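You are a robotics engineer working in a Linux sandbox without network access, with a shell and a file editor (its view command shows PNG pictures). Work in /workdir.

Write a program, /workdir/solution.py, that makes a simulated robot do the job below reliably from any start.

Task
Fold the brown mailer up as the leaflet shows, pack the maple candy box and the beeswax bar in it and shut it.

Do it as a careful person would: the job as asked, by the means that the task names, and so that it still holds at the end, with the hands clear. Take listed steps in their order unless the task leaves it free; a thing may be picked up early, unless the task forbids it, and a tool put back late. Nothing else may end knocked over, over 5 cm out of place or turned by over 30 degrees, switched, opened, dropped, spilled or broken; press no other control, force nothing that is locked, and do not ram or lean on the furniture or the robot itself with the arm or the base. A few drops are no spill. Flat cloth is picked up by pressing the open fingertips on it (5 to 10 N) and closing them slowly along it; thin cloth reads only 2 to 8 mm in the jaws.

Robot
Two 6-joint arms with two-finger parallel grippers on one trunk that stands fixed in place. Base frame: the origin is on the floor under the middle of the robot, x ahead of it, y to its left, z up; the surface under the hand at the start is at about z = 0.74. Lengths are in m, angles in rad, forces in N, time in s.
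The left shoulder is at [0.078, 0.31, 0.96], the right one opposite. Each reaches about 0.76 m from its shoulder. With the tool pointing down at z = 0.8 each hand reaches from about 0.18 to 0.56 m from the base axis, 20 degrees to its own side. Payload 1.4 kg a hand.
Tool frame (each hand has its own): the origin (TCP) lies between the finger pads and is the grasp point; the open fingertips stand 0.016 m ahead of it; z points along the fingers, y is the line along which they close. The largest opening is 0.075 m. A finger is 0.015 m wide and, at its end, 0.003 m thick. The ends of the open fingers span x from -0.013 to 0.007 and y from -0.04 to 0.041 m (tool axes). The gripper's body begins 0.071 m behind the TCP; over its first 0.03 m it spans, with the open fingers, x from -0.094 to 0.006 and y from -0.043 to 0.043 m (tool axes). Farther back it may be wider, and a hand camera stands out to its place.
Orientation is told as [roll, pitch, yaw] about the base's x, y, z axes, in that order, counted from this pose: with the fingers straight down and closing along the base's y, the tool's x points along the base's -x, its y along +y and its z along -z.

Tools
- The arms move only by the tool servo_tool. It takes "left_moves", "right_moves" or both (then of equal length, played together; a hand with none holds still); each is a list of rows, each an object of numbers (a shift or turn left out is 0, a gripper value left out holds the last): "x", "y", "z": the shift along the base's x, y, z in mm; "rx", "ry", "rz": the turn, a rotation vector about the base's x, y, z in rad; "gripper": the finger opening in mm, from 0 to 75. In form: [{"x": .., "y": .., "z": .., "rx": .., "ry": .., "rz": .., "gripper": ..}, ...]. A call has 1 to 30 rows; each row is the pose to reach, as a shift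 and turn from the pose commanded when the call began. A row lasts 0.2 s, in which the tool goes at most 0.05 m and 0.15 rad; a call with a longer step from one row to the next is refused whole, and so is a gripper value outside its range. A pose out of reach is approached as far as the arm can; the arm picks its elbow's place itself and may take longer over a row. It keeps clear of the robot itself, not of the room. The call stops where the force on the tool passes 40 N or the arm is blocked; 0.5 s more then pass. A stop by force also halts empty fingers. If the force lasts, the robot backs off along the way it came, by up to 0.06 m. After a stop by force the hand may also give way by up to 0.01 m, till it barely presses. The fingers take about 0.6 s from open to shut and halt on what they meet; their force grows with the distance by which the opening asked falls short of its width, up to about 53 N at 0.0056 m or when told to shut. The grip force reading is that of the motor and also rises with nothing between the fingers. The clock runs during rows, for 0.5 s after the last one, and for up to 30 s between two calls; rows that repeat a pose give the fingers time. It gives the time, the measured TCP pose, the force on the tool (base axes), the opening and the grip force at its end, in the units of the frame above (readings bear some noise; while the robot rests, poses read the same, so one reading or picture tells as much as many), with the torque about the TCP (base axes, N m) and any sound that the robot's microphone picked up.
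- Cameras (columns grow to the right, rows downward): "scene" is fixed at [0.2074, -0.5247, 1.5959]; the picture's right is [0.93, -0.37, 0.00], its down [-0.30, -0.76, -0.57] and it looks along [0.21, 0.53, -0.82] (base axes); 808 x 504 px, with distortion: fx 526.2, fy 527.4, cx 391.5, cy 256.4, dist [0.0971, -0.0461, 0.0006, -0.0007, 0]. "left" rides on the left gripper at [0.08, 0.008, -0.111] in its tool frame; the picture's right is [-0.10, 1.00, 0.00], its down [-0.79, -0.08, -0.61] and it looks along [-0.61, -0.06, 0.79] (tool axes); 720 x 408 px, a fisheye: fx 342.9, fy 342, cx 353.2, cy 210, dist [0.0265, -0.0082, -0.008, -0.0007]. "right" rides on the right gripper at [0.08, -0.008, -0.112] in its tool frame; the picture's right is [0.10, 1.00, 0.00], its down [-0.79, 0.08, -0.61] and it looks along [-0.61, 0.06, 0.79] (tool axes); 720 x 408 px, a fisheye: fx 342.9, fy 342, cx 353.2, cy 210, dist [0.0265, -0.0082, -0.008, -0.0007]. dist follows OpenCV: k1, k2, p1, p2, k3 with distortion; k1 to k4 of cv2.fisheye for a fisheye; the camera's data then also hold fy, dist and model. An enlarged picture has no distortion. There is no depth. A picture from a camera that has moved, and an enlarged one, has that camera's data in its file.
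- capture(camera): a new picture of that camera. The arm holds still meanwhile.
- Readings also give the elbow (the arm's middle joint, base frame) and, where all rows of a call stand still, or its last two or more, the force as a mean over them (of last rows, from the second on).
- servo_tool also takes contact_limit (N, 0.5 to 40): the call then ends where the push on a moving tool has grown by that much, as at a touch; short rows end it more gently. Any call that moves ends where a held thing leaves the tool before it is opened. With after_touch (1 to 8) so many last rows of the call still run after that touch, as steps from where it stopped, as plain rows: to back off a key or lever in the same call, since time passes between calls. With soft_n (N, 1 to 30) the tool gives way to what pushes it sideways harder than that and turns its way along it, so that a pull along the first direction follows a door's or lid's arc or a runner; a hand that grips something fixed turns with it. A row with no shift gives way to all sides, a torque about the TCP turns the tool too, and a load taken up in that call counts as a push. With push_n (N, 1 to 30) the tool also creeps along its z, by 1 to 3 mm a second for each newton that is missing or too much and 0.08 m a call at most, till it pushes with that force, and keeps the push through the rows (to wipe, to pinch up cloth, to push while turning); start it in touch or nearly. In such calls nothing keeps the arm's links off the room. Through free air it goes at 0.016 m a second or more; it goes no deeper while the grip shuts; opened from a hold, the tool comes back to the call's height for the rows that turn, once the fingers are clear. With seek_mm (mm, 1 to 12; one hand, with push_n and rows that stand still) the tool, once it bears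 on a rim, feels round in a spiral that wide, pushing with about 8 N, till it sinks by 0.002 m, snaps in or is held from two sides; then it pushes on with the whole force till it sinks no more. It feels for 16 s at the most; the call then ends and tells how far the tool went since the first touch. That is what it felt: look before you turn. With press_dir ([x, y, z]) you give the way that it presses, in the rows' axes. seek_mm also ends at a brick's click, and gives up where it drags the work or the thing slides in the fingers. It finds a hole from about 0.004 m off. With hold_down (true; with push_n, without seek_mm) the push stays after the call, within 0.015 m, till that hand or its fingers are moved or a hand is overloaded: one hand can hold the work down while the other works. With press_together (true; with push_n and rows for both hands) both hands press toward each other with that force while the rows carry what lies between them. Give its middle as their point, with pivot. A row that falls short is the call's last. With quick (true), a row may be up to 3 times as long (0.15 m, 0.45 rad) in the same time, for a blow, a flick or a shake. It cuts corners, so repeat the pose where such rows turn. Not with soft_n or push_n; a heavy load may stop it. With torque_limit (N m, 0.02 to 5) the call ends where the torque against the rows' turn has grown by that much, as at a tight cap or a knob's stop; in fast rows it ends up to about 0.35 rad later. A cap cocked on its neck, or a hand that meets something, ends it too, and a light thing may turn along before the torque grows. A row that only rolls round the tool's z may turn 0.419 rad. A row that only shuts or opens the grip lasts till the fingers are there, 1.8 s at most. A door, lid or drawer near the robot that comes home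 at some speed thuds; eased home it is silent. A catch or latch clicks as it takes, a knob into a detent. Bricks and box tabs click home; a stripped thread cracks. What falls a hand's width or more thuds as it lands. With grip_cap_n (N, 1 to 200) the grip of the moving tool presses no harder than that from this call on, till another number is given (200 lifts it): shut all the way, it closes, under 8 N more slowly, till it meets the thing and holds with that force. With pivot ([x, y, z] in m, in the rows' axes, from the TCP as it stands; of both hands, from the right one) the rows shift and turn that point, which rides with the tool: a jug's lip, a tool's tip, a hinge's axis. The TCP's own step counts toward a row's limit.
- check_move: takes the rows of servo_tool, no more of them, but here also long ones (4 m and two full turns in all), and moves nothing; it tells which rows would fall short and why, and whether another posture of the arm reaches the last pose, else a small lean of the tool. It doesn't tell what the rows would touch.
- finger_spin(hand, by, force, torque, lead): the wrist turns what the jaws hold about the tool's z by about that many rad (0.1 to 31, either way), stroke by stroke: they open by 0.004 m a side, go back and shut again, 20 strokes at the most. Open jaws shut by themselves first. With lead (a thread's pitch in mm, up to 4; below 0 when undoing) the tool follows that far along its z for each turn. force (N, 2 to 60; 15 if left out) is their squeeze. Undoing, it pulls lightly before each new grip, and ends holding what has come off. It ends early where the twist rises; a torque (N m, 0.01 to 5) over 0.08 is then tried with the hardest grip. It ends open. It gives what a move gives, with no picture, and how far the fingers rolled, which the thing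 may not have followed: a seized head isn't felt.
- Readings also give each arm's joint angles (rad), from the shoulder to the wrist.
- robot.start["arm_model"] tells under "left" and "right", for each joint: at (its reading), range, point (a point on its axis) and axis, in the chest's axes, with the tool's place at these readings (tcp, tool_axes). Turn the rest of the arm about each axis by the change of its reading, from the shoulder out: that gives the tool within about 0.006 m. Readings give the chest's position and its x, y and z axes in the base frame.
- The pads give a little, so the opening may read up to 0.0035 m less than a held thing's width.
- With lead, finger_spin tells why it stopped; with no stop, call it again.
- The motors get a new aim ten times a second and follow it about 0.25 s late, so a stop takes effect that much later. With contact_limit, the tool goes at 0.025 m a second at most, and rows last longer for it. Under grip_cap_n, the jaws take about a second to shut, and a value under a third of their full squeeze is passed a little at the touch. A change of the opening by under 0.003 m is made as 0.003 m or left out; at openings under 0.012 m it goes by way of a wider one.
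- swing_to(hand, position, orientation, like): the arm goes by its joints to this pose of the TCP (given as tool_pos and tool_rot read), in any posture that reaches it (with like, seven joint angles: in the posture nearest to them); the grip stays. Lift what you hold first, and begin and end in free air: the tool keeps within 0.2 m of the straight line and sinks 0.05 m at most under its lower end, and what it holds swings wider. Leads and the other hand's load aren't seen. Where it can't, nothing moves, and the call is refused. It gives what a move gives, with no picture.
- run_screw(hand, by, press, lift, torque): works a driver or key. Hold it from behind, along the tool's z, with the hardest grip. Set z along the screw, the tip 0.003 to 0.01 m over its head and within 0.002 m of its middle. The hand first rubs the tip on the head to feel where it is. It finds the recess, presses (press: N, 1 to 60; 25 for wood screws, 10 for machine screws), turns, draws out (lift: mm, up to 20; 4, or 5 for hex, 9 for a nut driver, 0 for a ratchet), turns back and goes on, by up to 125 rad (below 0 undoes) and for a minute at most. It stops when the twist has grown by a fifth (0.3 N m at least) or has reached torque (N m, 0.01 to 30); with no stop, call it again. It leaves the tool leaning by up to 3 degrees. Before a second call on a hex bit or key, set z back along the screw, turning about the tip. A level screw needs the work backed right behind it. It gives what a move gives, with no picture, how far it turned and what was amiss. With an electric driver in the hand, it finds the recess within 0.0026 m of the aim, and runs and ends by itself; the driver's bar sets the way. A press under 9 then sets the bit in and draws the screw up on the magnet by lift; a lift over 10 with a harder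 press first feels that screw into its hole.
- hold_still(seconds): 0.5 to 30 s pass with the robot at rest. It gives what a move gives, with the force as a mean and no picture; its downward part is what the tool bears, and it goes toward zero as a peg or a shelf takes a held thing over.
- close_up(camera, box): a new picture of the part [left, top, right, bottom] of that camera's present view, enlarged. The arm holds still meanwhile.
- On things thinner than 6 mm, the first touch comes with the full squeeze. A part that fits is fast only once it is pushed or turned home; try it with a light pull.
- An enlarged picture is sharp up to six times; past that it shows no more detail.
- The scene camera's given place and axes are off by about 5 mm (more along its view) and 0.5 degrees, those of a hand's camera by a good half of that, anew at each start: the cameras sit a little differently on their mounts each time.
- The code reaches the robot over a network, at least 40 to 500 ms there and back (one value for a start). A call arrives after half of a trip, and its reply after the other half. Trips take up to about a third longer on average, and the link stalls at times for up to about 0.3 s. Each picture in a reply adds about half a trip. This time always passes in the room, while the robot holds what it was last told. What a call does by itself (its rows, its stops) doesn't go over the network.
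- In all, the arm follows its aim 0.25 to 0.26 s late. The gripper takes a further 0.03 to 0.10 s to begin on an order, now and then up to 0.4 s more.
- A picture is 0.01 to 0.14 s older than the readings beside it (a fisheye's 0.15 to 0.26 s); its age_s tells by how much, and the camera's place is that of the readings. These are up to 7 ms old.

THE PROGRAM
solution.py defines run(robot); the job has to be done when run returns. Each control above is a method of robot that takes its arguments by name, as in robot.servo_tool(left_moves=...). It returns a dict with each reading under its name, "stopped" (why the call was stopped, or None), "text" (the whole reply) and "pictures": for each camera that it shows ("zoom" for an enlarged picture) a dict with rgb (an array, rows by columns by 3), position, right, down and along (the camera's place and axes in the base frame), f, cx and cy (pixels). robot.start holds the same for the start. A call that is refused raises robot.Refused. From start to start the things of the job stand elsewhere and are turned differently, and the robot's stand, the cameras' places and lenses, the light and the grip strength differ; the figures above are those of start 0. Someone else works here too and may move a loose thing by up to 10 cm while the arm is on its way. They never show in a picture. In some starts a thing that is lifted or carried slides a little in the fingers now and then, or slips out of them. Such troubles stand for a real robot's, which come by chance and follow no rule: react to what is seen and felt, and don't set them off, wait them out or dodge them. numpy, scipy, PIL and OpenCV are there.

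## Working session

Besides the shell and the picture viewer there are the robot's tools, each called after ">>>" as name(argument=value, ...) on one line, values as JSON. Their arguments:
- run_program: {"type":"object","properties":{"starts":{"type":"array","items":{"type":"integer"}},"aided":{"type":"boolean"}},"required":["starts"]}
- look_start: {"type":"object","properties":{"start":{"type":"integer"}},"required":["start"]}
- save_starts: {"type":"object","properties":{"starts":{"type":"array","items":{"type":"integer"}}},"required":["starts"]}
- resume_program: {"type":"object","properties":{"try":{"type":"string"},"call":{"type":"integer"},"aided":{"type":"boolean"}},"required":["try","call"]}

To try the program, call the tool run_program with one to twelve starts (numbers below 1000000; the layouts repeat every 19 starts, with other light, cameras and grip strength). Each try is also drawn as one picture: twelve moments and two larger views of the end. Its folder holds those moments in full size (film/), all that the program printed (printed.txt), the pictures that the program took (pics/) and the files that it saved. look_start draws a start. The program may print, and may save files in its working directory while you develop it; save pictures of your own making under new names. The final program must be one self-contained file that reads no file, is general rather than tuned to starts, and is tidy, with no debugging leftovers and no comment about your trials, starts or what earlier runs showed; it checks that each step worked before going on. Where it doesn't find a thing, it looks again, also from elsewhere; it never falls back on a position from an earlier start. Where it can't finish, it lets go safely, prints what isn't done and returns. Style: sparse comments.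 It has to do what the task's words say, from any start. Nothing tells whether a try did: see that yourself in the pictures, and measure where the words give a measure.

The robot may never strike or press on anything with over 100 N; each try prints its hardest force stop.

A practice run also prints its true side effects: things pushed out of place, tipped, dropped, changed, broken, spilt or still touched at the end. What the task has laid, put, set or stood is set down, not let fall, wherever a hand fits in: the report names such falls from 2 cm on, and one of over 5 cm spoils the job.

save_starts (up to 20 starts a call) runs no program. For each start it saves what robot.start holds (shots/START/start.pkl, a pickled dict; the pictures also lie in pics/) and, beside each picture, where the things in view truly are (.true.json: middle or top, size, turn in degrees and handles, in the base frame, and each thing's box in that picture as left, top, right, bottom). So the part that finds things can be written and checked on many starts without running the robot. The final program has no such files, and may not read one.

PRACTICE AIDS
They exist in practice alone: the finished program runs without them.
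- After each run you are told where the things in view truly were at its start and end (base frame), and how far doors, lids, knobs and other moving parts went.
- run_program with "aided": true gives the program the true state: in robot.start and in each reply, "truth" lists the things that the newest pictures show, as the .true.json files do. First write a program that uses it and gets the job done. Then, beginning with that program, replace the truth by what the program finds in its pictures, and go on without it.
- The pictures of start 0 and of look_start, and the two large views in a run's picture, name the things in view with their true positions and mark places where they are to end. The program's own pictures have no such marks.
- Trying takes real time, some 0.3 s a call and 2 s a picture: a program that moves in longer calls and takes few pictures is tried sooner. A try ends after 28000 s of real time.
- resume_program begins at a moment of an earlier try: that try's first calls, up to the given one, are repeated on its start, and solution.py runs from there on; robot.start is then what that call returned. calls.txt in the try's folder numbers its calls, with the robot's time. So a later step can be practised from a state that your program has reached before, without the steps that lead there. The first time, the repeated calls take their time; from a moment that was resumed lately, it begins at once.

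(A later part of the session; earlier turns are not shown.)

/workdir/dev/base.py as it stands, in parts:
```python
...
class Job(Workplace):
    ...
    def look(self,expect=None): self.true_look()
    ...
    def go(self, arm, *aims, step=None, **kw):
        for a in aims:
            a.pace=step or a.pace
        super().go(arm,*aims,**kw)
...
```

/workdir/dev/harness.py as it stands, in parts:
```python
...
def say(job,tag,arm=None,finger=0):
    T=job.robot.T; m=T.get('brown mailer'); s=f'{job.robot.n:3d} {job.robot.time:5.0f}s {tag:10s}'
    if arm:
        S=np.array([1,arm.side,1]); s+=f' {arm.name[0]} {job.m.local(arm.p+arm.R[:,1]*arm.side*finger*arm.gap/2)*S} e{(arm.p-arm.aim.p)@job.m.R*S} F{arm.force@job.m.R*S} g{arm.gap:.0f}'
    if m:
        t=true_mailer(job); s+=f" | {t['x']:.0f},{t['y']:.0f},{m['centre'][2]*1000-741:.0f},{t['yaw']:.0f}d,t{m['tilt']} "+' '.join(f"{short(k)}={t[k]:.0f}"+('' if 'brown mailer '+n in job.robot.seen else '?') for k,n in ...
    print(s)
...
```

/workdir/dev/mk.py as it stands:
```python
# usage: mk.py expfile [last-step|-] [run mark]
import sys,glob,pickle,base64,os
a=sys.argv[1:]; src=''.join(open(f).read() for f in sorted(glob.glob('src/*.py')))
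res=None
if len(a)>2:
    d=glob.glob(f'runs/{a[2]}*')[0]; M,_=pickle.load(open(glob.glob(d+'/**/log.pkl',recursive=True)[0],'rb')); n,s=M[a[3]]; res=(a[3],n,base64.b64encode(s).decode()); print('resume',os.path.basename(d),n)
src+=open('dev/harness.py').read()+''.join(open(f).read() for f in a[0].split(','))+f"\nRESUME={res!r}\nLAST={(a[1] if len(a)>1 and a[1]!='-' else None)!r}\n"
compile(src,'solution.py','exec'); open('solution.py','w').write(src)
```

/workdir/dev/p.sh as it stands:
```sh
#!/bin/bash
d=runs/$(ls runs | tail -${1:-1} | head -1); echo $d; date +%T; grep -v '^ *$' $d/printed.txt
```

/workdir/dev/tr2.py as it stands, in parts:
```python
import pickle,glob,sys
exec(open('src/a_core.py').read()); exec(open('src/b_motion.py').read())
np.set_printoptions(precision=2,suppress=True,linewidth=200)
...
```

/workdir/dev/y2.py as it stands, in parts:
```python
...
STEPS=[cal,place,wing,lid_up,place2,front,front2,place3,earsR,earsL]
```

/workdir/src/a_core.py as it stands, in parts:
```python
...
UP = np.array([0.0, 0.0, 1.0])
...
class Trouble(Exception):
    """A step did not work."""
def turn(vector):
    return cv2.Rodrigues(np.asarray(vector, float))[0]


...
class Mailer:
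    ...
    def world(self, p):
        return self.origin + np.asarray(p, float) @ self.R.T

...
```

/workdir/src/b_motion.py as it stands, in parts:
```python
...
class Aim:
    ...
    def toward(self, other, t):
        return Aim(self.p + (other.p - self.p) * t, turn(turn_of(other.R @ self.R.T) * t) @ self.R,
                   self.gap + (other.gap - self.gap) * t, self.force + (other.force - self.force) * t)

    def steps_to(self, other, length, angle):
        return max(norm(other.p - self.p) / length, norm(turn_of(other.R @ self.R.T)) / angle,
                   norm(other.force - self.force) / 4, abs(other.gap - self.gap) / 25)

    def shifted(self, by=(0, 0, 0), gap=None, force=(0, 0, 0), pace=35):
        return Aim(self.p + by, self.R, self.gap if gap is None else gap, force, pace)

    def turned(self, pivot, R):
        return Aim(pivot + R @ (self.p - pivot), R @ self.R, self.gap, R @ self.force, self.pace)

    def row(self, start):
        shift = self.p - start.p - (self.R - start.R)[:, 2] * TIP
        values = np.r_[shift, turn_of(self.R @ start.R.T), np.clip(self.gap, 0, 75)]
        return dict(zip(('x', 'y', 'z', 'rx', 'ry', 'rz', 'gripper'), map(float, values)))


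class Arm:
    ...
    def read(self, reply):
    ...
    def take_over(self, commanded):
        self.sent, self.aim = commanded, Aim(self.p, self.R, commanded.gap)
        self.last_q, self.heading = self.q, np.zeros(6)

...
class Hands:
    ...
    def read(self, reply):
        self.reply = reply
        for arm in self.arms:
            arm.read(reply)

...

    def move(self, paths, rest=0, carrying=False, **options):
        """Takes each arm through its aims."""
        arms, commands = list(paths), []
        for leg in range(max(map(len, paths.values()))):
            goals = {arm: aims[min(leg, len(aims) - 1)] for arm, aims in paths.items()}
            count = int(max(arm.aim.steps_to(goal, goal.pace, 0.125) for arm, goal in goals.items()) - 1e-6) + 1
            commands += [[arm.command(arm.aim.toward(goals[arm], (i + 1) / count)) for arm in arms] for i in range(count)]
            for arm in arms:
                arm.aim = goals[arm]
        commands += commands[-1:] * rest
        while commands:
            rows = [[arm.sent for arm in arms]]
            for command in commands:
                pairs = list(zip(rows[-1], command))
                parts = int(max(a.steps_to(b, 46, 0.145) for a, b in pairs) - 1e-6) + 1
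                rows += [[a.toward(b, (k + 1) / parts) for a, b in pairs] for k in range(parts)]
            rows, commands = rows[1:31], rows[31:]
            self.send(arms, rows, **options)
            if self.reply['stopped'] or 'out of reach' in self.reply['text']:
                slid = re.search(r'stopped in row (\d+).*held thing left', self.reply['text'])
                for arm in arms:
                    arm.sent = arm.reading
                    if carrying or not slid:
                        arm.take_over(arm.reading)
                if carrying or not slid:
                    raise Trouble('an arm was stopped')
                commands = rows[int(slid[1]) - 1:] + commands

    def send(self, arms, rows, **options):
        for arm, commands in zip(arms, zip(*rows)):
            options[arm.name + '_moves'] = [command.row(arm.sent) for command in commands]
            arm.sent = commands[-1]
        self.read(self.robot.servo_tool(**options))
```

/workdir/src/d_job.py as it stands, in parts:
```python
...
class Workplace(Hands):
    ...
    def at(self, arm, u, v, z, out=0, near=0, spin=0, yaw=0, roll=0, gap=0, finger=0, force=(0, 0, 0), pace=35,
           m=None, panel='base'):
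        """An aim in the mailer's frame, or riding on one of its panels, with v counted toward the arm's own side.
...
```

>>> resume_program(try="057_start4", call=135, aided=true)

```text
start 4: the program ran to its end; ended at 365 s after 19 calls; force stops 0; side effects: gift box right back ear is still touched; gift box left inner is still touched; picture: runs/060_start4/film.png
truly, at the start (base frame, m): brown mailer middle [0.419, 0.02, 0.741], turned -72.0 degrees; maple candy box middle [0.542, 0.26, 0.749], turned -105.0 degrees; brown mailer inside top [0.423, 0.021, 0.743], turned -72.0 degrees; beeswax bar middle [0.485, -0.336, 0.748], turned 107.0 degrees; brown mailer right front ear middle [0.372, -0.109, 0.741], turned to -0.0 degrees (shut 90.0, open 0.0); brown mailer front wall middle [0.338, -0.006, 0.741], turned to 0.0 degrees (shut 90.0, open 0.0); brown mailer right outer wall middle [0.455, -0.094, 0.741], turned to -0.0 degrees (shut 90.0, open 0.0); brown mailer right wall top middle [0.466, -0.128, 0.741], turned to 0.0 degrees (shut 90.0, open 0.0); brown mailer right inner wall middle [0.476, -0.16, 0.741], turned to 0.0 degrees (shut 90.0, open 0.0); brown mailer left front ear middle [0.306, 0.098, 0.741], turned to -0.0 degrees (shut 90.0, open 0.0); brown mailer right back ear middle [0.532, -0.058, 0.741], turned to 0.0 degrees (shut 90.0, open 0.0); brown mailer back wall middle [0.5, 0.046, 0.741], turned to -0.0 degrees (shut 90.0, open 0.0); brown mailer left outer wall middle [0.382, 0.134, 0.741], turned to -0.0 degrees (shut 90.0, open 0.0); brown mailer left inner wall middle [0.361, 0.2, 0.741], turned to 0.0 degrees (shut 90.0, open 0.0); brown mailer left wall top middle [0.372, 0.167, 0.741], turned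 to 0.0 degrees (shut 90.0, open 0.0); brown mailer right lid wing middle [0.611, -0.024, 0.741], turned to 0.0 degrees (shut 90.0, open 0.0)
truly, at the end (base frame, m): brown mailer middle [0.382, -0.007, 0.741], turned -91.0 degrees; maple candy box middle [0.542, 0.26, 0.749], turned -105.0 degrees; beeswax bar middle [0.485, -0.336, 0.748], turned 107.0 degrees; brown mailer left outer wall middle [0.384, 0.082, 0.773], turned to 88.9 degrees (shut 90.0, open 0.0); brown mailer left inner wall middle [0.383, 0.063, 0.776], turned to 58.9 degrees (shut 90.0, open 0.0); brown mailer left wall top middle [0.384, 0.079, 0.804], turned to 97.5 degrees (shut 90.0, open 0.0); brown mailer right back ear middle [0.413, -0.096, 0.773], turned to 80.7 degrees (shut 90.0, open 0.0); brown mailer left front ear middle [0.351, 0.079, 0.773], turned to 89.3 degrees (shut 90.0, open 0.0); brown mailer right front ear middle [0.348, -0.093, 0.773], turned to 84.9 degrees (shut 90.0, open 0.0); brown mailer right outer wall middle [0.38, -0.127, 0.742], turned to 0.6 degrees (shut 90.0, open 0.0); brown mailer right wall top middle [0.38, -0.162, 0.742], turned to -0.0 degrees (shut 90.0, open 0.0); brown mailer right lid wing middle [0.462, -0.108, 0.851], turned to 9.3 degrees (shut 90.0, open 0.0); brown mailer back wall middle [0.438, -0.008, 0.773], turned to 87.5 degrees (shut 90.0, open 0.0); brown mailer front wall middle [0.326, -0.006, 0.773], turned to 85.9 degrees (shut 90.0, open 0.0); brown mailer left lid wing middle [0.461, 0.09, 0.854], turned to 21.8 degrees (shut 90.0, open 0.0); brown mailer right inner wall middle [0.379, -0.196, 0.743], turned to 0.4 degrees (shut 90.0, open 0.0)
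truly, parts that move: brown mailer right front ear turns from 90 (shut) to 0 (open) degrees: -0 at the start, -0 to 85 on the way, 84.9 at the end; brown mailer front wall turns from 90 (shut) to 0 (open) degrees: 0 at the start, 0 to 85.9 on the way, 85.9 at the end; brown mailer right outer wall turns from 90 (shut) to 0 (open) degrees: -0 at the start, -0 to 4.5 on the way, 0.6 at the end; brown mailer right wall top turns from 90 (shut) to 0 (open) degrees: 0 at the start, -0.2 to 0 on the way, -0 at the end; brown mailer right inner wall turns from 90 (shut) to 0 (open) degrees: 0 at the start, 0 to 0.4 on the way, 0.4 at the end; brown mailer left front ear turns from 90 (shut) to 0 (open) degrees: -0 at the start, -0 to 90.1 on the way, 89.3 at the end; brown mailer right back ear turns from 90 (shut) to 0 (open) degrees: 0 at the start, 0 to 90.4 on the way, 80.7 at the end; brown mailer back wall turns from 90 (shut) to 0 (open) degrees: -0 at the start, -0 to 92.5 on the way, 87.5 at the end
```

```bash
cd /workdir && dev/p.sh
```

```text
runs/060_start4
11:58:58
136   338s lifted     r [25.9 93.3 29.1] e[-8.9  1.3 -0.6] F[ 0.3 -0.4 15.6] g2 | 384,4,7,-8d,t4 front=85 back=92 lid=-25 Lfe=85? Lbe=80? Rfe=85 Rbe=72 Ro=4 Rw=9
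137   340s under      l [ -9.9 208.9   3.4] e[ 2.1 10.9 -5.6] F[-0.8  6.9 -1.1] g0 | 385,3,7,-9d,t5 
139   342s set        r [44.5 91.9 34.8] e[2.3 2.5 1. ] F[-1.9  2.  17. ] g2 | 392,0,5,-6d,t5 back=84 lid=-32? Lo=12 Lt=8 Li=8 Rbe=76 Ro=1
140   346s up         l [-12.4  79.8 111.1] e[-0.3 -2.1  2.1] F[ 2.1  1.4 -0.1] g72 | 390,-1,1,-4d,t0 back=80 lid=-25? Lfe=90 Lbe=90 Lo=90 Li=6
141   347s then 10.6  r [29.2 90.5 33.1] e[1.6 2.5 0.1] F[ 0.6 -0.4 13.3] g2 | 389,-1,1,-4d,t0 back=84 Lt=6
142   348s then 8.8   r [29.1 90.2 32.5] e[ 1.5  2.4 -0.1] F[ 1.1 -0.2 12. ] g2 | 388,-1,1,-4d,t0 back=85 Rbe=77
143   349s then 7.6   r [29.2 89.8 32. ] e[ 1.2  2.  -0.3] F[ 1.1 -0.8 11.3] g2 | 388,-2,1,-3d,t0 back=86
144   351s then 6.6   r [27.1 89.7 31.7] e[ 1.3  2.5 -0.3] F[ 0.9 -0.5 10.5] g2 | 387,-2,1,-3d,t0 
145   353s 70         l [-15.7  46.5  83.1] e[-3.9 -1.2  0.1] F[0.1 0.7 3.5] g72 | 368,-16,1,10d,t0 Lt=49 Li=13 Rbe=90
146   354s 102        l [-5.7 45.  60.8] e[6.1 1.  2.3] F[-1.7  2.   4.2] g64 | 370,-15,1,8d,t0 lid=-28? Lt=93 Li=11 Lw=-2
   !! 147 ['stopped in row 5 (left hand): the held thing left the tool; the commanded pose is now the measured one']
148   357s 135        l [-2.5 50.1 46.1] e[ 9.3 -4.2  7.1] F[-0.3  2.1  5. ] g38 | 374,-13,0,5d,t0 lid=-30? Lt=98 Li=38 Lw=1 Rbe=86
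149   359s 158        l [ 8.3 64.1 39.6] e[19.8 -2.7  9.4] F[-1.1  4.2  6.4] g23 | 381,-10,0,0d,t0 Li=63 Lw=16 Rbe=82
150   361s 178        l [12.4 66.  40.4] e[24.1 -9.8 12.8] F[0.  2.6 3.4] g17 | 384,-8,0,-2d,t0 lid=-43? Lw=47 Rbe=80
152   363s squeezed   l [12.5 66.  40.5] e[24.2 -9.8 12.9] F[-0.8  2.5  2.8] g17 | 384,-8,0,-2d,t0 
153   364s eased      l [-0.5 60.  33.6] e[ 11.6 -11.8   5.7] F[-1.2  0.2  2. ] g25 | 382,-7,0,-1d,t0 lid=-30? Li=59
154   364s MARK rollL | 382,-7,0,-1d,t0 front=86 back=88 lid=-30? Lfe=89 Lbe=89 Lo=89 Lt=98 Li=59 Lw=47? Rfe=85 Rbe=81 Rw=9
real 70
```

View /workdir/runs/060_start4/film.png

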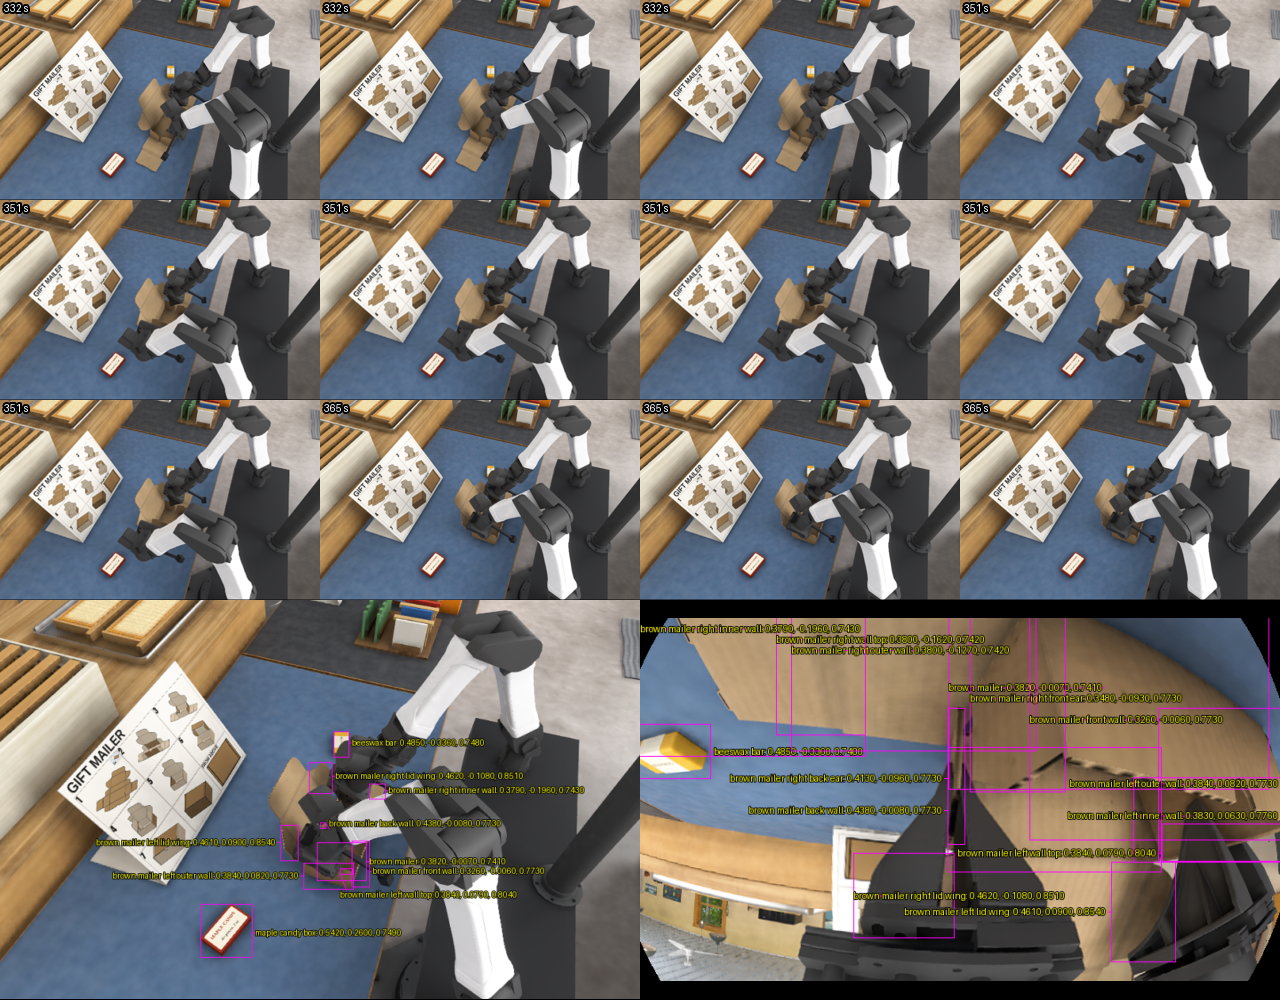

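```bash
cd /workdir && cat > dev/y4.py <<'E'
def y1(j):
    A,H=j.left,j.right; j.look()
    j.go(H,H.aim.shifted(force=-UP*6),rest=2); say(j,'less',H)
    for cap in (8,16,30):
        j.go(A,j.at(A,-12,85,36,near=20,gap=22,pace=5),j.at(A,-12,85,36,near=20,gap=0),rest=5,grip_cap_n=cap); say(j,f'cap {cap}',A)
        j.go(A,j.at(A,-12,85,26,near=20,gap=0,pace=3,force=(0,0,-min(22,cap*1.5))),rest=2); say(j,'wiped',A)
        j.go(A,j.at(A,-12,85,30,near=20,gap=22),rest=3); say(j,'eased',A)
    j.robot.capture(camera=H.name)
STEPS+=[y1]
E
python3 dev/mk.py dev/base.py,dev/x1.py,dev/y2.py,dev/y3.py,dev/y4.py - 059 rollL
```

```text
resume 059_start4 151
```

>>> resume_program(try="059_start4", call=151, aided=true)

```text
start 4: the program ran to its end; ended at 387 s after 11 calls; force stops 0; side effects: gift box right back ear is still touched; gift box left side is still touched; gift box left inner is still touched; picture: runs/061_start4/film.png
truly, at the start (base frame, m): brown mailer middle [0.419, 0.02, 0.741], turned -72.0 degrees; maple candy box middle [0.542, 0.26, 0.749], turned -105.0 degrees; brown mailer inside top [0.423, 0.021, 0.743], turned -72.0 degrees; beeswax bar middle [0.485, -0.336, 0.748], turned 107.0 degrees; brown mailer right front ear middle [0.372, -0.109, 0.741], turned to -0.0 degrees (shut 90.0, open 0.0); brown mailer front wall middle [0.338, -0.006, 0.741], turned to 0.0 degrees (shut 90.0, open 0.0); brown mailer right outer wall middle [0.455, -0.094, 0.741], turned to -0.0 degrees (shut 90.0, open 0.0); brown mailer right wall top middle [0.466, -0.128, 0.741], turned to 0.0 degrees (shut 90.0, open 0.0); brown mailer right inner wall middle [0.476, -0.16, 0.741], turned to 0.0 degrees (shut 90.0, open 0.0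); brown mailer left front ear middle [0.306, 0.098, 0.741], turned to -0.0 degrees (shut 90.0, open 0.0); brown mailer right back ear middle [0.532, -0.058, 0.741], turned to 0.0 degrees (shut 90.0, open 0.0); brown mailer back wall middle [0.5, 0.046, 0.741], turned to -0.0 degrees (shut 90.0, open 0.0); brown mailer left outer wall middle [0.382, 0.134, 0.741], turned to -0.0 degrees (shut 90.0, open 0.0); brown mailer left inner wall middle [0.361, 0.2, 0.741], turned to 0.0 degrees (shut 90.0, open 0.0); brown mailer left wall top middle [0.372, 0.167, 0.741], turned to 0.0 degrees (shut 90.0, open 0.0); brown mailer right lid wing middle [0.611, -0.024, 0.741], turned to 0.0 degrees (shut 90.0, open 0.0)
truly, at the end (base frame, m): brown mailer middle [0.416, 0.017, 0.762], turned -89.0 degrees; maple candy box middle [0.542, 0.26, 0.749], turned -105.0 degrees; brown mailer inside top [0.42, 0.017, 0.764], turned -89.0 degrees; beeswax bar middle [0.485, -0.336, 0.748], turned 107.0 degrees; brown mailer left front ear middle [0.376, 0.1, 0.795], turned to 89.4 degrees (shut 90.0, open 0.0); brown mailer right back ear middle [0.442, -0.072, 0.79], turned to 81.9 degrees (shut 90.0, open 0.0); brown mailer left outer wall middle [0.411, 0.104, 0.798], turned to 89.6 degrees (shut 90.0, open 0.0); brown mailer left inner wall middle [0.41, 0.092, 0.802], turned to 111.2 degrees (shut 90.0, open 0.0); brown mailer right front ear middle [0.378, -0.071, 0.785], turned to 84.9 degrees (shut 90.0, open 0.0); brown mailer right outer wall middle [0.417, -0.102, 0.755], turned to 0.8 degrees (shut 90.0, open 0.0); brown mailer left wall top middle [0.407, 0.099, 0.831], turned to 57.3 degrees (shut 90.0, open 0.0); brown mailer right wall top middle [0.418, -0.137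, 0.754], turned to 0.0 degrees (shut 90.0, open 0.0); brown mailer front wall middle [0.354, 0.015, 0.785], turned to 81.1 degrees (shut 90.0, open 0.0); brown mailer right lid wing middle [0.476, -0.088, 0.876], turned to 9.3 degrees (shut 90.0, open 0.0); brown mailer back wall middle [0.465, 0.016, 0.8], turned to 91.4 degrees (shut 90.0, open 0.0); brown mailer right inner wall middle [0.418, -0.171, 0.753], turned to 0.4 degrees (shut 90.0, open 0.0)
truly, parts that move: brown mailer right front ear turns from 90 (shut) to 0 (open) degrees: -0 at the start, -0 to 85 on the way, 84.9 at the end; brown mailer front wall turns from 90 (shut) to 0 (open) degrees: 0 at the start, 0 to 85.3 on the way, 81.1 at the end; brown mailer right outer wall turns from 90 (shut) to 0 (open) degrees: -0 at the start, -0 to 4.5 on the way, 0.8 at the end; brown mailer right wall top turns from 90 (shut) to 0 (open) degrees: 0 at the start, -0.2 to 0 on the way, 0 at the end; brown mailer right inner wall turns from 90 (shut) to 0 (open) degrees: 0 at the start, 0 to 0.4 on the way, 0.4 at the end; brown mailer left front ear turns from 90 (shut) to 0 (open) degrees: -0 at the start, -0 to 90 on the way, 89.4 at the end; brown mailer right back ear turns from 90 (shut) to 0 (open) degrees: 0 at the start, 0 to 86.6 on the way, 81.9 at the end; brown mailer back wall turns from 90 (shut) to 0 (open) degrees: -0 at the start, -0 to 92.6 on the way, 91.4 at the end
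```

```bash
cd /workdir && dev/p.sh; grep -h -E ' (lift|rel) ' runs/041*/printed.txt runs/037*/printed.txt| cut -c1-20,70-; grep -E ' (w 1|F |held|rel)' runs/038_start4/printed.txt runs/047_start4/printed.txt -h | cut -c1-22,70-
```

```text
runs/061_start4
12:03:13
152   364s less       r [58.5 73.  51.7] e[ 30.7 -17.1  21.7] F[-1.7  1.   0.2] g2 | 406,7,14,5d,t12 front=85 back=86 lid=-7? Lfe=89 Lbe=89 Lo=89 Lt=60 Li=106 Rfe=85 Rbe=86 Rw=9
153   367s cap 8      l [-11.1  91.9  34.6] e[ 0.9  6.9 -1.4] F[-0.1  1.5 -0.5] g13 | 412,14,21,5d,t14 lid=-5? Lt=63 Li=116
154   369s wiped      l [-6.2 89.2 16.9] e[ 5.8  4.2 -9.1] F[1.4 0.5 8. ] g11 | 412,9,12,2d,t12 lid=-7? Rbe=83 Ro=2
155   371s eased      l [-17.3  91.4  25.8] e[-5.3  6.4 -4.2] F[ 0.3  1.3 -3.3] g22 | 412,17,21,4d,t12 back=88 Lt=59 Li=111 Rbe=84
156   374s cap 16     l [-13.4  96.3  32.9] e[-1.4 11.3 -3.1] F[1.4 1.8 0.7] g11 | 414,16,25,3d,t9 back=91 lid=-12? Lt=62 Li=118
157   376s wiped      l [-18.1  90.8   9.7] e[ -6.1   5.8 -16.3] F[ 1.7 -0.  16.5] g10 | 404,11,7,-1d,t6 lid=-18? Rbe=80
158   379s eased      l [-20.3  92.3  25.8] e[-8.3  7.3 -4.2] F[ 0.3  1.6 -3. ] g22 | 413,17,21,2d,t8 lid=-15? Lt=58 Li=111 Rbe=83
159   382s cap 30     l [-12.6 100.3  33.5] e[-0.6 15.3 -2.5] F[ 1.4  1.6 -3.7] g10 | 418,19,25,0d,t9 Lt=61 Li=119
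160   384s wiped      l [-20.6  92.4   9.7] e[ -8.6   7.4 -16.3] F[ 1.4  0.5 17. ] g9 | 407,12,6,-2d,t6 lid=-18? Rbe=78
161   387s eased      l [-21.4  92.4  24.7] e[-9.4  7.4 -5.3] F[-0.6  1.2 -2.7] g22 | 416,17,21,1d,t8 front=81 lid=-15? Lt=57 Li=111 Rbe=82
162   387s MARK y1    | 416,17,21,1d,t8 front=81 back=91 lid=-15? Lfe=89 Lbe=90 Lo=90 Lt=57 Li=111 Rfe=85 Rbe=82 Rw=9
real 70
 43    67s lift      7.   4.3] g60 | 300,20,1,-11d,t0 Rw=52
 44    68s rel      -0.3 -0.7] g60 | 300,20,1,-11d,t0 Rw=25
 47    86s rel      
 50   106s rel      
 44    74s lift     .8  2.2  0.2] g60 | 323,12,1,-12d,t0 
 45    75s rel      -0.9 -0.4] g60 | 323,12,1,-12d,t0 
 48    82s lift     .6  2.3  0.8] g60 | 323,12,1,-12d,t0 
 49    84s rel      -0.8  0.3] g60 | 323,12,1,-12d,t0 
 52    91s lift     .2  1.3  0.1] g60 | 323,12,1,-12d,t0 
 53    92s rel      -1.2 -0.7] g60 | 323,12,1,-12d,t0 
 56   110s rel      
 59   129s rel      
 43    67s lift     .9  1.8  0.2] g60 | 310,9,1,-10d,t0 
 44    68s rel      -0.2  0.6] g60 | 310,9,1,-10d,t0 
 47    76s lift      7.4  4.1] g61 | 310,9,1,-10d,t0 Rw=48
 48    77s rel      -1.  -0.8] g60 | 310,9,1,-10d,t0 Rw=22
 51    95s rel      
 54   113s rel      
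 44    89s lift      7.5  4.8] g60 | 321,9,1,-11d,t0 Rw=55
 45    91s rel      -1.2  0.1] g60 | 321,9,1,-11d,t0 Rw=26
 48   109s rel      
 51   129s rel      
 43    82s lift     .   7.9  4.8] g60 | 258,6,1,-10d,t0 Rw=48
 44    84s rel      -0.7 -0.3] g60 | 258,6,1,-10d,t0 Rw=23
 47   103s rel      
 50   123s rel      
 44    72s lift      7.   4.8] g61 | 309,11,1,-15d,t0 Rw=53
 45    73s rel      -0.4 -0.1] g60 | 309,11,1,-15d,t0 Rw=25
 68   123s rel      -1.1  0.9] g50 | 336,3,0,-17d,t0 back=92? lid=-33 Lbe=-40 Rbe=-40
 55    96s w 100      -0.3 -2.4] g2 | 310,9,0,-16d,t0 back=94 lid=-3 Rw=-6
 56    97s w 120      8.4] g2 | 310,9,0,-16d,t0 back=108 lid=-16 Rw=-10
 59   104s w 148       5.3 16.3] g2 | 309,13,2,-14d,t1 back=141? lid=-50 Lbe=-8 Rbe=-8 Rw=-12
 60   105s F 17 147    3.6 15.9] g2 | 309,13,2,-14d,t1 back=144? lid=-54 Lbe=-15 Rbe=-15 Rw=-13
 61   106s F 20 149    2.  15.5] g2 | 309,13,2,-14d,t1 back=146? lid=-55 Lbe=-20 Rbe=-21 Rw=-13
 63   116s held 146    0.   7. ] g2 | 309,14,1,-14d,t1 back=144? lid=-54 Lbe=-20 Rbe=-20 Rw=-13
 65   120s rel        -1.5  0. ] g40 | 309,13,0,-17d,t0 back=80? lid=-27 Lbe=-7 Rbe=-7 Rw=-2
 80   157s rel        -1.1  0. ] g31 | 392,6,0,-4d,t0 back=75 lid=-27 Lbe=-7 Rbe=-7 Rw=-2?
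 82   173s w 100       1.  -0.1] g0 | 416,17,0,-13d,t0 front=105 back=77 lid=-24? Lbe=-7 Rbe=-7 Rw=9?
 83   175s w 130       2.1  5.2] g0 | 416,17,0,-13d,t0 front=136 back=77 lid=-24? Lfe=-2 Lbe=-7 Rfe=-2 Rbe=-7 Rw=9?
 84   176s F 9         2.3 10.9] g0 | 416,17,0,-13d,t0 front=140 back=77 lid=-24? Lfe=-10 Lbe=-7 Rfe=-10 Rbe=-7 Rw=9?
 85   178s F 12        3.4 16.8] g0 | 416,17,0,-13d,t0 front=140 back=77 lid=-24? Lfe=-10 Lbe=-7 Rfe=-10 Rbe=-7 Rw=9?
 86   179s F 15        2.4 17.9] g0 | 416,17,0,-13d,t0 front=140 back=77 lid=-24? Lfe=-11 Lbe=-7 Rfe=-11 Rbe=-7 Rw=9?
 87   180s F 18        3.8 22.8] g0 | 416,17,0,-13d,t0 front=141 back=77 lid=-24? Lfe=-12 Lbe=-7 Rfe=-12 Rbe=-7 Rw=9?
 88   181s F 21          4.2  25.1] g0 | 416,17,0,-13d,t0 front=142 back=77 lid=-24? Lfe=-14 Lbe=-7 Rfe=-14 Rbe=-7 Rw=9?
 89   183s F 24          1.9  27.8] g0 | 416,17,0,-13d,t0 front=142 back=77 lid=-24? Lfe=-15 Lbe=-7 Rfe=-15 Rbe=-7 Rw=9?
 90   191s held          1.5  26.9] g0 | 416,17,0,-13d,t0 front=143 back=77 lid=-24? Lfe=-17 Lbe=-7 Rfe=-17 Rbe=-7 Rw=9?
 91   197s rel        2 -1.2] g0 | 416,17,0,-13d,t0 front=85 back=77 lid=-24 Lfe=-6 Lbe=-7 Rfe=-6 Rbe=-7? Rw=9?
100   220s held       .8  1.5  0.7] g0 | 407,57,2,-10d,t1 front=116 back=75 lid=-26? Lfe=-6 Lbe=-7 Rfe=9 Rbe=-7 Ro=-3 Rt=2 Rw=9?
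102   223s rel        -1.1 -0.5] g0 | 409,55,1,-9d,t0 front=86? back=75 lid=-26? Lfe=-6 Lbe=-7 Rfe=12 Rbe=-7 Rw=9?
107   238s held        1.   1.2] g0 | 409,56,0,-9d,t0 front=85 back=58 lid=-26 Lfe=-6 Lbe=-7 Rfe=12 Rbe=162 Rw=9
109   240s rel        -0.7 -0.6] g0 | 409,56,1,-9d,t0 front=85? back=60 lid=-25? Lfe=-6 Lbe=-7 Rfe=12 Rbe=96 Rw=9
116   262s held       .3 -0.   0.3] g0 | 409,56,1,-9d,t0 front=74 back=60 lid=-26? Lfe=172 Lbe=-7 Rfe=12 Rbe=96 Rw=9?
118   265s rel        -0.3 -1.2] g0 | 409,56,1,-9d,t0 front=73? back=59? lid=-25? Lfe=102 Lbe=-7 Rfe=12 Rbe=96 Rw=9
123   280s held       -0.9 -0.6] g0 | 409,56,1,-9d,t0 front=73? back=59 lid=-26 Lfe=102 Lbe=172 Rfe=12 Rbe=96 Rw=9?
125   283s rel         0.1 -0.5] g0 | 409,56,1,-9d,t0 front=73? back=59? lid=-25? Lfe=102 Lbe=102 Rfe=12 Rbe=96 Rw=9
```

```bash
cd /workdir && python3 - <<'E'
s=open('src/b_motion.py').read()
a=s.index("    def move(self, paths"); 
s=s[:a]+'''    def move(self, paths, rest=0, carrying=False, **options):
        """Takes each arm through its aims."""
        commands = []
        for leg in range(max(map(len, paths.values()))):
            goals = {arm: aims[min(leg, len(aims) - 1)] for arm, aims in paths.items()}
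            count = int(max(arm.aim.steps_to(goal, goal.pace, 0.125) for arm, goal in goals.items()) - 1e-6) + 1
            commands += [[arm.command(arm.aim.toward(goals[arm], (i + 1) / count)) if arm in goals else arm.sent
                          for arm in self.arms] for i in range(count)]
            for arm in goals:
                arm.aim = goals[arm]
        commands, moving = commands + commands[-1:] * rest, list(paths)
        while commands:
            rows = [[arm.sent for arm in self.arms]]
            for command in commands:
                pairs = list(zip(rows[-1], command))
                parts = int(max(a.steps_to(b, 46, 0.145) for a, b in pairs) - 1e-6) + 1
                rows += [[a.toward(b, (k + 1) / parts) for a, b in pairs] for k in range(parts)]
            rows, commands = rows[1:31], rows[31:]
            self.send(moving, rows, **options)
            if self.reply['stopped'] or 'out of reach' in self.reply['text']:
                slid, moving = re.search(r'stopped in row (\\d+).*held thing left', self.reply['text']), self.arms
                for arm in self.arms:
                    arm.sent = arm.reading.shifted(gap=arm.sent.gap)
                    if carrying or not slid:
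                        arm.take_over(arm.sent)
                if carrying or not slid:
                    raise Trouble('an arm was stopped')
                commands = rows[int(slid[1]) - 1:] + commands
                options.pop('grip_cap_n', None)

    def send(self, moving, rows, **options):
        for arm, commands in zip(self.arms, zip(*rows)):
            if arm in moving:
                options[arm.name + '_moves'] = [command.row(arm.sent) for command in commands]
                arm.sent = commands[-1]
        self.read(self.robot.servo_tool(**options))
'''
open('src/b_motion.py','w').write(s)
E
cat > dev/y4.py <<'E'
def y1(j):
    A,H=j.left,j.right; j.look(); H.sent=H.reading.shifted(gap=0); a=H.aim; m=j.m
    def B(d):
        b=a.turned(m.world([54,0,1.4]),turn(m.R[:,1]*np.radians(d))); b.force=-UP*4; return b
    d=0
    for _ in range(8):
        j.go(H,B(d),rest=2); say(j,f'less {d:.1f}',H); j.look()
        if j.m['back']<89: break
        d+=2.5
    for cap in (6,12,20):
        j.go(A,j.at(A,-12,85,36,near=20,gap=22,pace=5),j.at(A,-12,85,36,near=20,gap=0),rest=5,grip_cap_n=cap); say(j,f'cap {cap}',A)
        j.go(A,j.at(A,-12,85,26,near=20,gap=0,pace=3,force=(0,0,-min(28,cap*2))),rest=2); say(j,'wiped',A)
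        j.go(A,j.at(A,-12,85,30,near=20,gap=0),j.at(A,-12,85,30,near=20,gap=22),rest=3); say(j,'eased',A); j.look()
    j.robot.capture(camera=H.name)
STEPS+=[y1]
E
python3 dev/mk.py dev/base.py,dev/x1.py,dev/y2.py,dev/y3.py,dev/y4.py - 059 rollL
```

```text
resume 059_start4 151
```

>>> resume_program(try="059_start4", call=151, aided=true)

```text
start 4: the program ran to its end; ended at 396 s after 12 calls; force stops 0; side effects: gift box right back ear is still touched; gift box left side is still touched; gift box left inner is still touched; picture: runs/062_start4/film.png
truly, at the start (base frame, m): brown mailer middle [0.419, 0.02, 0.741], turned -72.0 degrees; maple candy box middle [0.542, 0.26, 0.749], turned -105.0 degrees; brown mailer inside top [0.423, 0.021, 0.743], turned -72.0 degrees; beeswax bar middle [0.485, -0.336, 0.748], turned 107.0 degrees; brown mailer right front ear middle [0.372, -0.109, 0.741], turned to -0.0 degrees (shut 90.0, open 0.0); brown mailer front wall middle [0.338, -0.006, 0.741], turned to 0.0 degrees (shut 90.0, open 0.0); brown mailer right outer wall middle [0.455, -0.094, 0.741], turned to -0.0 degrees (shut 90.0, open 0.0); brown mailer right wall top middle [0.466, -0.128, 0.741], turned to 0.0 degrees (shut 90.0, open 0.0); brown mailer right inner wall middle [0.476, -0.16, 0.741], turned to 0.0 degrees (shut 90.0, open 0.0); brown mailer left front ear middle [0.306, 0.098, 0.741], turned to -0.0 degrees (shut 90.0, open 0.0); brown mailer right back ear middle [0.532, -0.058, 0.741], turned to 0.0 degrees (shut 90.0, open 0.0); brown mailer back wall middle [0.5, 0.046, 0.741], turned to -0.0 degrees (shut 90.0, open 0.0); brown mailer left outer wall middle [0.382, 0.134, 0.741], turned to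 -0.0 degrees (shut 90.0, open 0.0); brown mailer left inner wall middle [0.361, 0.2, 0.741], turned to 0.0 degrees (shut 90.0, open 0.0); brown mailer left wall top middle [0.372, 0.167, 0.741], turned to 0.0 degrees (shut 90.0, open 0.0); brown mailer right lid wing middle [0.611, -0.024, 0.741], turned to 0.0 degrees (shut 90.0, open 0.0)
truly, at the end (base frame, m): brown mailer middle [0.405, 0.009, 0.742], turned -107.0 degrees; maple candy box middle [0.542, 0.26, 0.749], turned -105.0 degrees; beeswax bar middle [0.485, -0.336, 0.748], turned 107.0 degrees; brown mailer left front ear middle [0.399, 0.1, 0.774], turned to 89.3 degrees (shut 90.0, open 0.0); brown mailer right back ear middle [0.408, -0.092, 0.771], turned to 63.2 degrees (shut 90.0, open 0.0); brown mailer left inner wall middle [0.427, 0.079, 0.78], turned to 105.5 degrees (shut 90.0, open 0.0); brown mailer left outer wall middle [0.432, 0.094, 0.773], turned to 88.7 degrees (shut 90.0, open 0.0); brown mailer left wall top middle [0.431, 0.092, 0.807], turned to 54.8 degrees (shut 90.0, open 0.0); brown mailer right outer wall middle [0.37, -0.106, 0.742], turned to 0.7 degrees (shut 90.0, open 0.0); brown mailer right front ear middle [0.348, -0.064, 0.774], turned to 84.9 degrees (shut 90.0, open 0.0); brown mailer right wall top middle [0.36, -0.139, 0.742], turned to 0.0 degrees (shut 90.0, open 0.0); brown mailer front wall middle [0.351, 0.026, 0.773], turned to 84.7 degrees (shut 90.0, open 0.0); brown mailer right lid wing middle [0.449, -0.109, 0.852], turned to 9.3 degrees (shut 90.0, open 0.0); brown mailer right inner wall middle [0.35, -0.172, 0.743], turned to 0.4 degrees (shut 90.0, open 0.0); brown mailer back wall middle [0.457, -0.007, 0.773], turned to 90.6 degrees (shut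 90.0, open 0.0); brown mailer left lid wing middle [0.51, 0.082, 0.851], turned to 0.1 degrees (shut 90.0, open 0.0)
truly, parts that move: brown mailer right front ear turns from 90 (shut) to 0 (open) degrees: -0 at the start, -0 to 84.9 on the way, 84.9 at the end; brown mailer front wall turns from 90 (shut) to 0 (open) degrees: 0 at the start, 0 to 84.9 on the way, 84.7 at the end; brown mailer right outer wall turns from 90 (shut) to 0 (open) degrees: -0 at the start, -0 to 1 on the way, 0.7 at the end; brown mailer right wall top turns from 90 (shut) to 0 (open) degrees: 0 at the start, 0 to 0 on the way, 0 at the end; brown mailer right inner wall turns from 90 (shut) to 0 (open) degrees: 0 at the start, 0 to 0.4 on the way, 0.4 at the end; brown mailer left front ear turns from 90 (shut) to 0 (open) degrees: -0 at the start, -0 to 89.9 on the way, 89.3 at the end; brown mailer right back ear turns from 90 (shut) to 0 (open) degrees: 0 at the start, 0 to 75.9 on the way, 63.2 at the end; brown mailer back wall turns from 90 (shut) to 0 (open) degrees: -0 at the start, -0 to 91.4 on the way, 90.6 at the end
```

```bash
cd /workdir && dev/p.sh
```

```text
runs/062_start4
12:06:53
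152   363s less 0.0   r [26.3 90.3 29.3] e[-1.5  0.2 -0.6] F[-0.3 -0.5  4.2] g2 | 386,2,1,-5d,t0 front=85 back=91 lid=-30? Lfe=89 Lbe=89? Lo=89 Lt=59 Li=100 Rfe=85 Rbe=76 Rw=9
153   365s less 2.5   r [27.8 91.6 31. ] e[-1.2  1.5 -0.1] F[-1.3  1.1  2.9] g2 | 386,2,0,-5d,t0 back=88
154   368s cap 6      l [-14.1  86.3  34.7] e[-2.1  1.3 -1.3] F[-1.5  0.2  0.3] g9 | 388,3,2,-6d,t2 back=90 lid=-32? Lo=90 Lt=62 Li=118
155   370s wiped      l [-15.7  85.6  13.3] e[ -3.7   0.6 -12.7] F[ 0.6 -1.7  6.7] g9 | 388,3,0,-6d,t0 back=88 lid=-30 Lt=64 Li=115 Rbe=74
156   377s eased      l [-12.   85.5  27.8] e[ 0.   0.5 -2.2] F[ 0.3 -0.2 -1.7] g22 | 391,6,4,-9d,t3 back=91 lid=-34? Lt=56 Li=108 Rbe=72
157   380s cap 12     l [-17.6  86.4  31.6] e[-5.6  1.4 -4.4] F[ 0.1 -0.1 -2.2] g8 | 394,7,4,-10d,t3 Lt=60 Li=120 Rbe=70
158   383s wiped      l [-22.9  85.5  20.5] e[-10.9   0.5  -5.5] F[-3.3 -0.1 28.4] g8 | 394,6,1,-10d,t0 lid=-30?
159   386s eased      l [-14.6  85.6  31.1] e[-2.6  0.6  1.1] F[-0.9 -0.  -1.5] g22 | 398,8,1,-13d,t0 Lo=89 Lt=55 Li=106 Rbe=68
160   390s cap 20     l [-17.9  88.2  33.2] e[-5.9  3.2 -2.8] F[-2.4 -0.6  0.5] g8 | 403,9,2,-15d,t1 Lo=90 Lt=60 Li=120 Rbe=65
161   392s wiped      l [-21.4  85.8  25.5] e[-9.4  0.8 -0.5] F[-2.8 -0.6 34.1] g8 | 403,8,1,-15d,t0 
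162   396s eased      l [-13.7  86.2  33.4] e[-1.7  1.2  3.4] F[ 0.7 -0.8 -0.1] g22 | 405,9,1,-17d,t0 Lo=89 Lt=55 Li=106 Rbe=63
163   396s MARK y1    | 405,9,1,-17d,t0 front=85 back=91 lid=-30? Lfe=89 Lbe=89? Lo=89 Lt=55 Li=106 Rfe=85 Rbe=63 Rw=9
real 89
```

```bash
cd /workdir && cat > dev/y4.py <<'E'
def y1(j):
    A,H=j.left,j.right; j.look(); H.sent=H.reading.shifted(gap=0)
    S=lambda v,z,gap,**k: j.at(A,-14,v,z,near=20,gap=gap,pace=6,**k)
    j.go(A,S(72,32,44),S(73,13,46),rest=3); say(j,'low',A,-1); j.look()
    for g in (28,24,20,15,10):
        j.go(A,S(89-g/2,13+(28-g)/6,g),rest=3); say(j,f'g {g} {j.reply["left_gripper_force"]}',A,-1)
    j.go(A,S(80,16,40),rest=3); say(j,'eased',A); j.look()
    j.robot.capture(camera=H.name)
STEPS+=[y1]
E
python3 dev/mk.py dev/base.py,dev/x1.py,dev/y2.py,dev/y3.py,dev/y4.py - 060 rollL
```

```text
resume 060_start4 154
```

>>> resume_program(try="060_start4", call=154, aided=true)

```text
start 4: the program ran to its end; ended at 380 s after 13 calls; force stops 0; side effects: gift box right back ear is still touched; picture: runs/063_start4/film.png
truly, at the start (base frame, m): brown mailer middle [0.419, 0.02, 0.741], turned -72.0 degrees; maple candy box middle [0.542, 0.26, 0.749], turned -105.0 degrees; brown mailer inside top [0.423, 0.021, 0.743], turned -72.0 degrees; beeswax bar middle [0.485, -0.336, 0.748], turned 107.0 degrees; brown mailer right front ear middle [0.372, -0.109, 0.741], turned to -0.0 degrees (shut 90.0, open 0.0); brown mailer front wall middle [0.338, -0.006, 0.741], turned to 0.0 degrees (shut 90.0, open 0.0); brown mailer right outer wall middle [0.455, -0.094, 0.741], turned to -0.0 degrees (shut 90.0, open 0.0); brown mailer right wall top middle [0.466, -0.128, 0.741],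 turned to 0.0 degrees (shut 90.0, open 0.0); brown mailer right inner wall middle [0.476, -0.16, 0.741], turned to 0.0 degrees (shut 90.0, open 0.0); brown mailer left front ear middle [0.306, 0.098, 0.741], turned to -0.0 degrees (shut 90.0, open 0.0); brown mailer right back ear middle [0.532, -0.058, 0.741], turned to 0.0 degrees (shut 90.0, open 0.0); brown mailer back wall middle [0.5, 0.046, 0.741], turned to -0.0 degrees (shut 90.0, open 0.0); brown mailer left outer wall middle [0.382, 0.134, 0.741], turned to -0.0 degrees (shut 90.0, open 0.0); brown mailer left inner wall middle [0.361, 0.2, 0.741], turned to 0.0 degrees (shut 90.0, open 0.0); brown mailer left wall top middle [0.372, 0.167, 0.741], turned to 0.0 degrees (shut 90.0, open 0.0); brown mailer right lid wing middle [0.611, -0.024, 0.741], turned to 0.0 degrees (shut 90.0, open 0.0)
truly, at the end (base frame, m): brown mailer middle [0.391, -0.002, 0.742], turned -96.0 degrees; maple candy box middle [0.542, 0.26, 0.749], turned -105.0 degrees; brown mailer inside top [0.395, -0.003, 0.743], turned -96.0 degrees; beeswax bar middle [0.485, -0.336, 0.748], turned 107.0 degrees; brown mailer left front ear middle [0.367, 0.086, 0.773], turned to 89.5 degrees (shut 90.0, open 0.0); brown mailer right back ear middle [0.413, -0.096, 0.773], turned to 75.8 degrees (shut 90.0, open 0.0); brown mailer left inner wall middle [0.399, 0.078, 0.776], turned to 109.3 degrees (shut 90.0, open 0.0); brown mailer left outer wall middle [0.4, 0.085, 0.773], turned to 89.9 degrees (shut 90.0, open 0.0); brown mailer right front ear middle [0.349, -0.085, 0.773], turned to 84.9 degrees (shut 90.0, open 0.0); brown mailer left wall top middle [0.4, 0.082, 0.806], turned to 69.5 degrees (shut 90.0, open 0.0); brown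 mailer right outer wall middle [0.378, -0.122, 0.742], turned to 0.4 degrees (shut 90.0, open 0.0); brown mailer left back ear middle [0.431, 0.079, 0.773], turned to 89.5 degrees (shut 90.0, open 0.0); brown mailer front wall middle [0.335, 0.004, 0.773], turned to 85.7 degrees (shut 90.0, open 0.0); brown mailer right wall top middle [0.374, -0.156, 0.742], turned to -0.0 degrees (shut 90.0, open 0.0); brown mailer right lid wing middle [0.461, -0.11, 0.851], turned to 9.3 degrees (shut 90.0, open 0.0); brown mailer back wall middle [0.446, -0.008, 0.773], turned to 87.5 degrees (shut 90.0, open 0.0)
truly, parts that move: brown mailer right front ear turns from 90 (shut) to 0 (open) degrees: -0 at the start, -0 to 85 on the way, 84.9 at the end; brown mailer front wall turns from 90 (shut) to 0 (open) degrees: 0 at the start, 0 to 85.9 on the way, 85.7 at the end; brown mailer right outer wall turns from 90 (shut) to 0 (open) degrees: -0 at the start, -0 to 4.5 on the way, 0.4 at the end; brown mailer right wall top turns from 90 (shut) to 0 (open) degrees: 0 at the start, -0.2 to 0 on the way, -0 at the end; brown mailer right inner wall turns from 90 (shut) to 0 (open) degrees: 0 at the start, 0 to 0.4 on the way, 0.4 at the end; brown mailer left front ear turns from 90 (shut) to 0 (open) degrees: -0 at the start, -0 to 90.1 on the way, 89.5 at the end; brown mailer right back ear turns from 90 (shut) to 0 (open) degrees: 0 at the start, 0 to 90.4 on the way, 75.8 at the end; brown mailer back wall turns from 90 (shut) to 0 (open) degrees: -0 at the start, -0 to 92.5 on the way, 87.5 at the end
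```

```bash
cd /workdir && dev/p.sh
```

```text
runs/063_start4
12:10:00
155   368s low        l [-12.7  46.5  12.9] e[ 1.5 -4.3 -0.4] F[-0.2 -0.8  1.6] g44 | 381,-7,0,0d,t0 front=86 back=88 lid=-29? Lfe=89 Lbe=89 Lo=89 Lt=94 Li=55 Lw=47? Rfe=85 Rbe=81 Rw=9
   !! 156 ['stopped in row 3 (left hand): the held thing left the tool; the commanded pose is now the measured one']
157   370s g 28 4.5   l [-11.4  61.2  12.2] e[ 2.4 -0.4 -0.8] F[ 1.9 -1.3 -1.4] g27 | 380,-8,1,0d,t0 Li=67
   !! 158 ['stopped in row 3 (left hand): the held thing left the tool; the commanded pose is now the measured one']
159   372s g 24 7.6   l [-11.5  64.7  13.1] e[ 2.3 -0.7 -0.6] F[ 1.6 -1.3 -1.6] g23 | 380,-9,1,1d,t0 Lt=86 Li=79
   !! 160 ['stopped in row 2 (left hand): the held thing left the tool; the commanded pose is now the measured one']
161   373s g 20 5.4   l [-10.9  69.6  14.1] e[ 3.  -0.1 -0.3] F[ 1.4 -2.5 -3. ] g18 | 381,-8,1,0d,t0 Lt=77 Li=94
   !! 162 ['stopped in row 2 (left hand): the held thing left the tool; the commanded pose is now the measured one']
163   376s g 15 4.9   l [-11.4  74.3  14.3] e[ 2.6 -0.5 -0.9] F[ 1.2 -1.1 -1.1] g13 | 380,-9,1,1d,t0 Lt=70 Li=105
   !! 164 ['stopped in row 3 (left hand): the held thing left the tool; the commanded pose is now the measured one']
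165   378s g 10 4.8   l [-11.8  78.7  15.3] e[ 2.2 -0.6 -0.7] F[ 0.9 -0.5 -2.5] g9 | 380,-8,1,1d,t0 Li=109
166   380s eased      l [-15.1  79.5  15. ] e[-1.1 -0.5 -1. ] F[-1.8  1.3  1. ] g40 | 391,-2,1,-6d,t0 Rbe=76
167   380s MARK y1    | 391,-2,1,-6d,t0 front=86 back=88 lid=-29? Lfe=90 Lbe=90 Lo=90 Lt=70 Li=109 Lw=47? Rfe=85 Rbe=76 Rw=9
real 42
```

```bash
cd /workdir && cat >> dev/y4.py <<'E'
def y2(j):
    A,H=j.left,j.right; j.look()
    S=lambda v,z,gap,**k: j.at(A,-14,v,z,near=20,gap=gap,pace=6,**k)
    j.go(A,S(85,14,24),rest=2); j.look()
    for g in (7,0):
        j.go(A,S(85,14,g),rest=5); say(j,f'g {g} {j.reply["left_gripper_force"]}',A,-1)
        j.go(A,S(85,14,24),rest=3); say(j,'eased',A); j.look()
    j.go(A,S(85,85,24)); j.look()
    P=lambda z,F=0: j.at(A,-5,85,z,spin=90,out=10,gap=30,force=(0,0,-F),pace=8)
    j.go(A,P(85),P(70),rest=2); say(j,'over',A)
    for F in (4,10,20):
        j.go(A,P(67,F),rest=2); say(j,f'F {F}',A)
    j.go(A,P(67),P(90)); say(j,'off',A); print(j.reply['text'])
    j.robot.capture(camera=H.name)
STEPS+=[y2]
E
python3 dev/mk.py dev/base.py,dev/x1.py,dev/y2.py,dev/y3.py,dev/y4.py - 063 y1
```

```text
resume 063_start4 167
```

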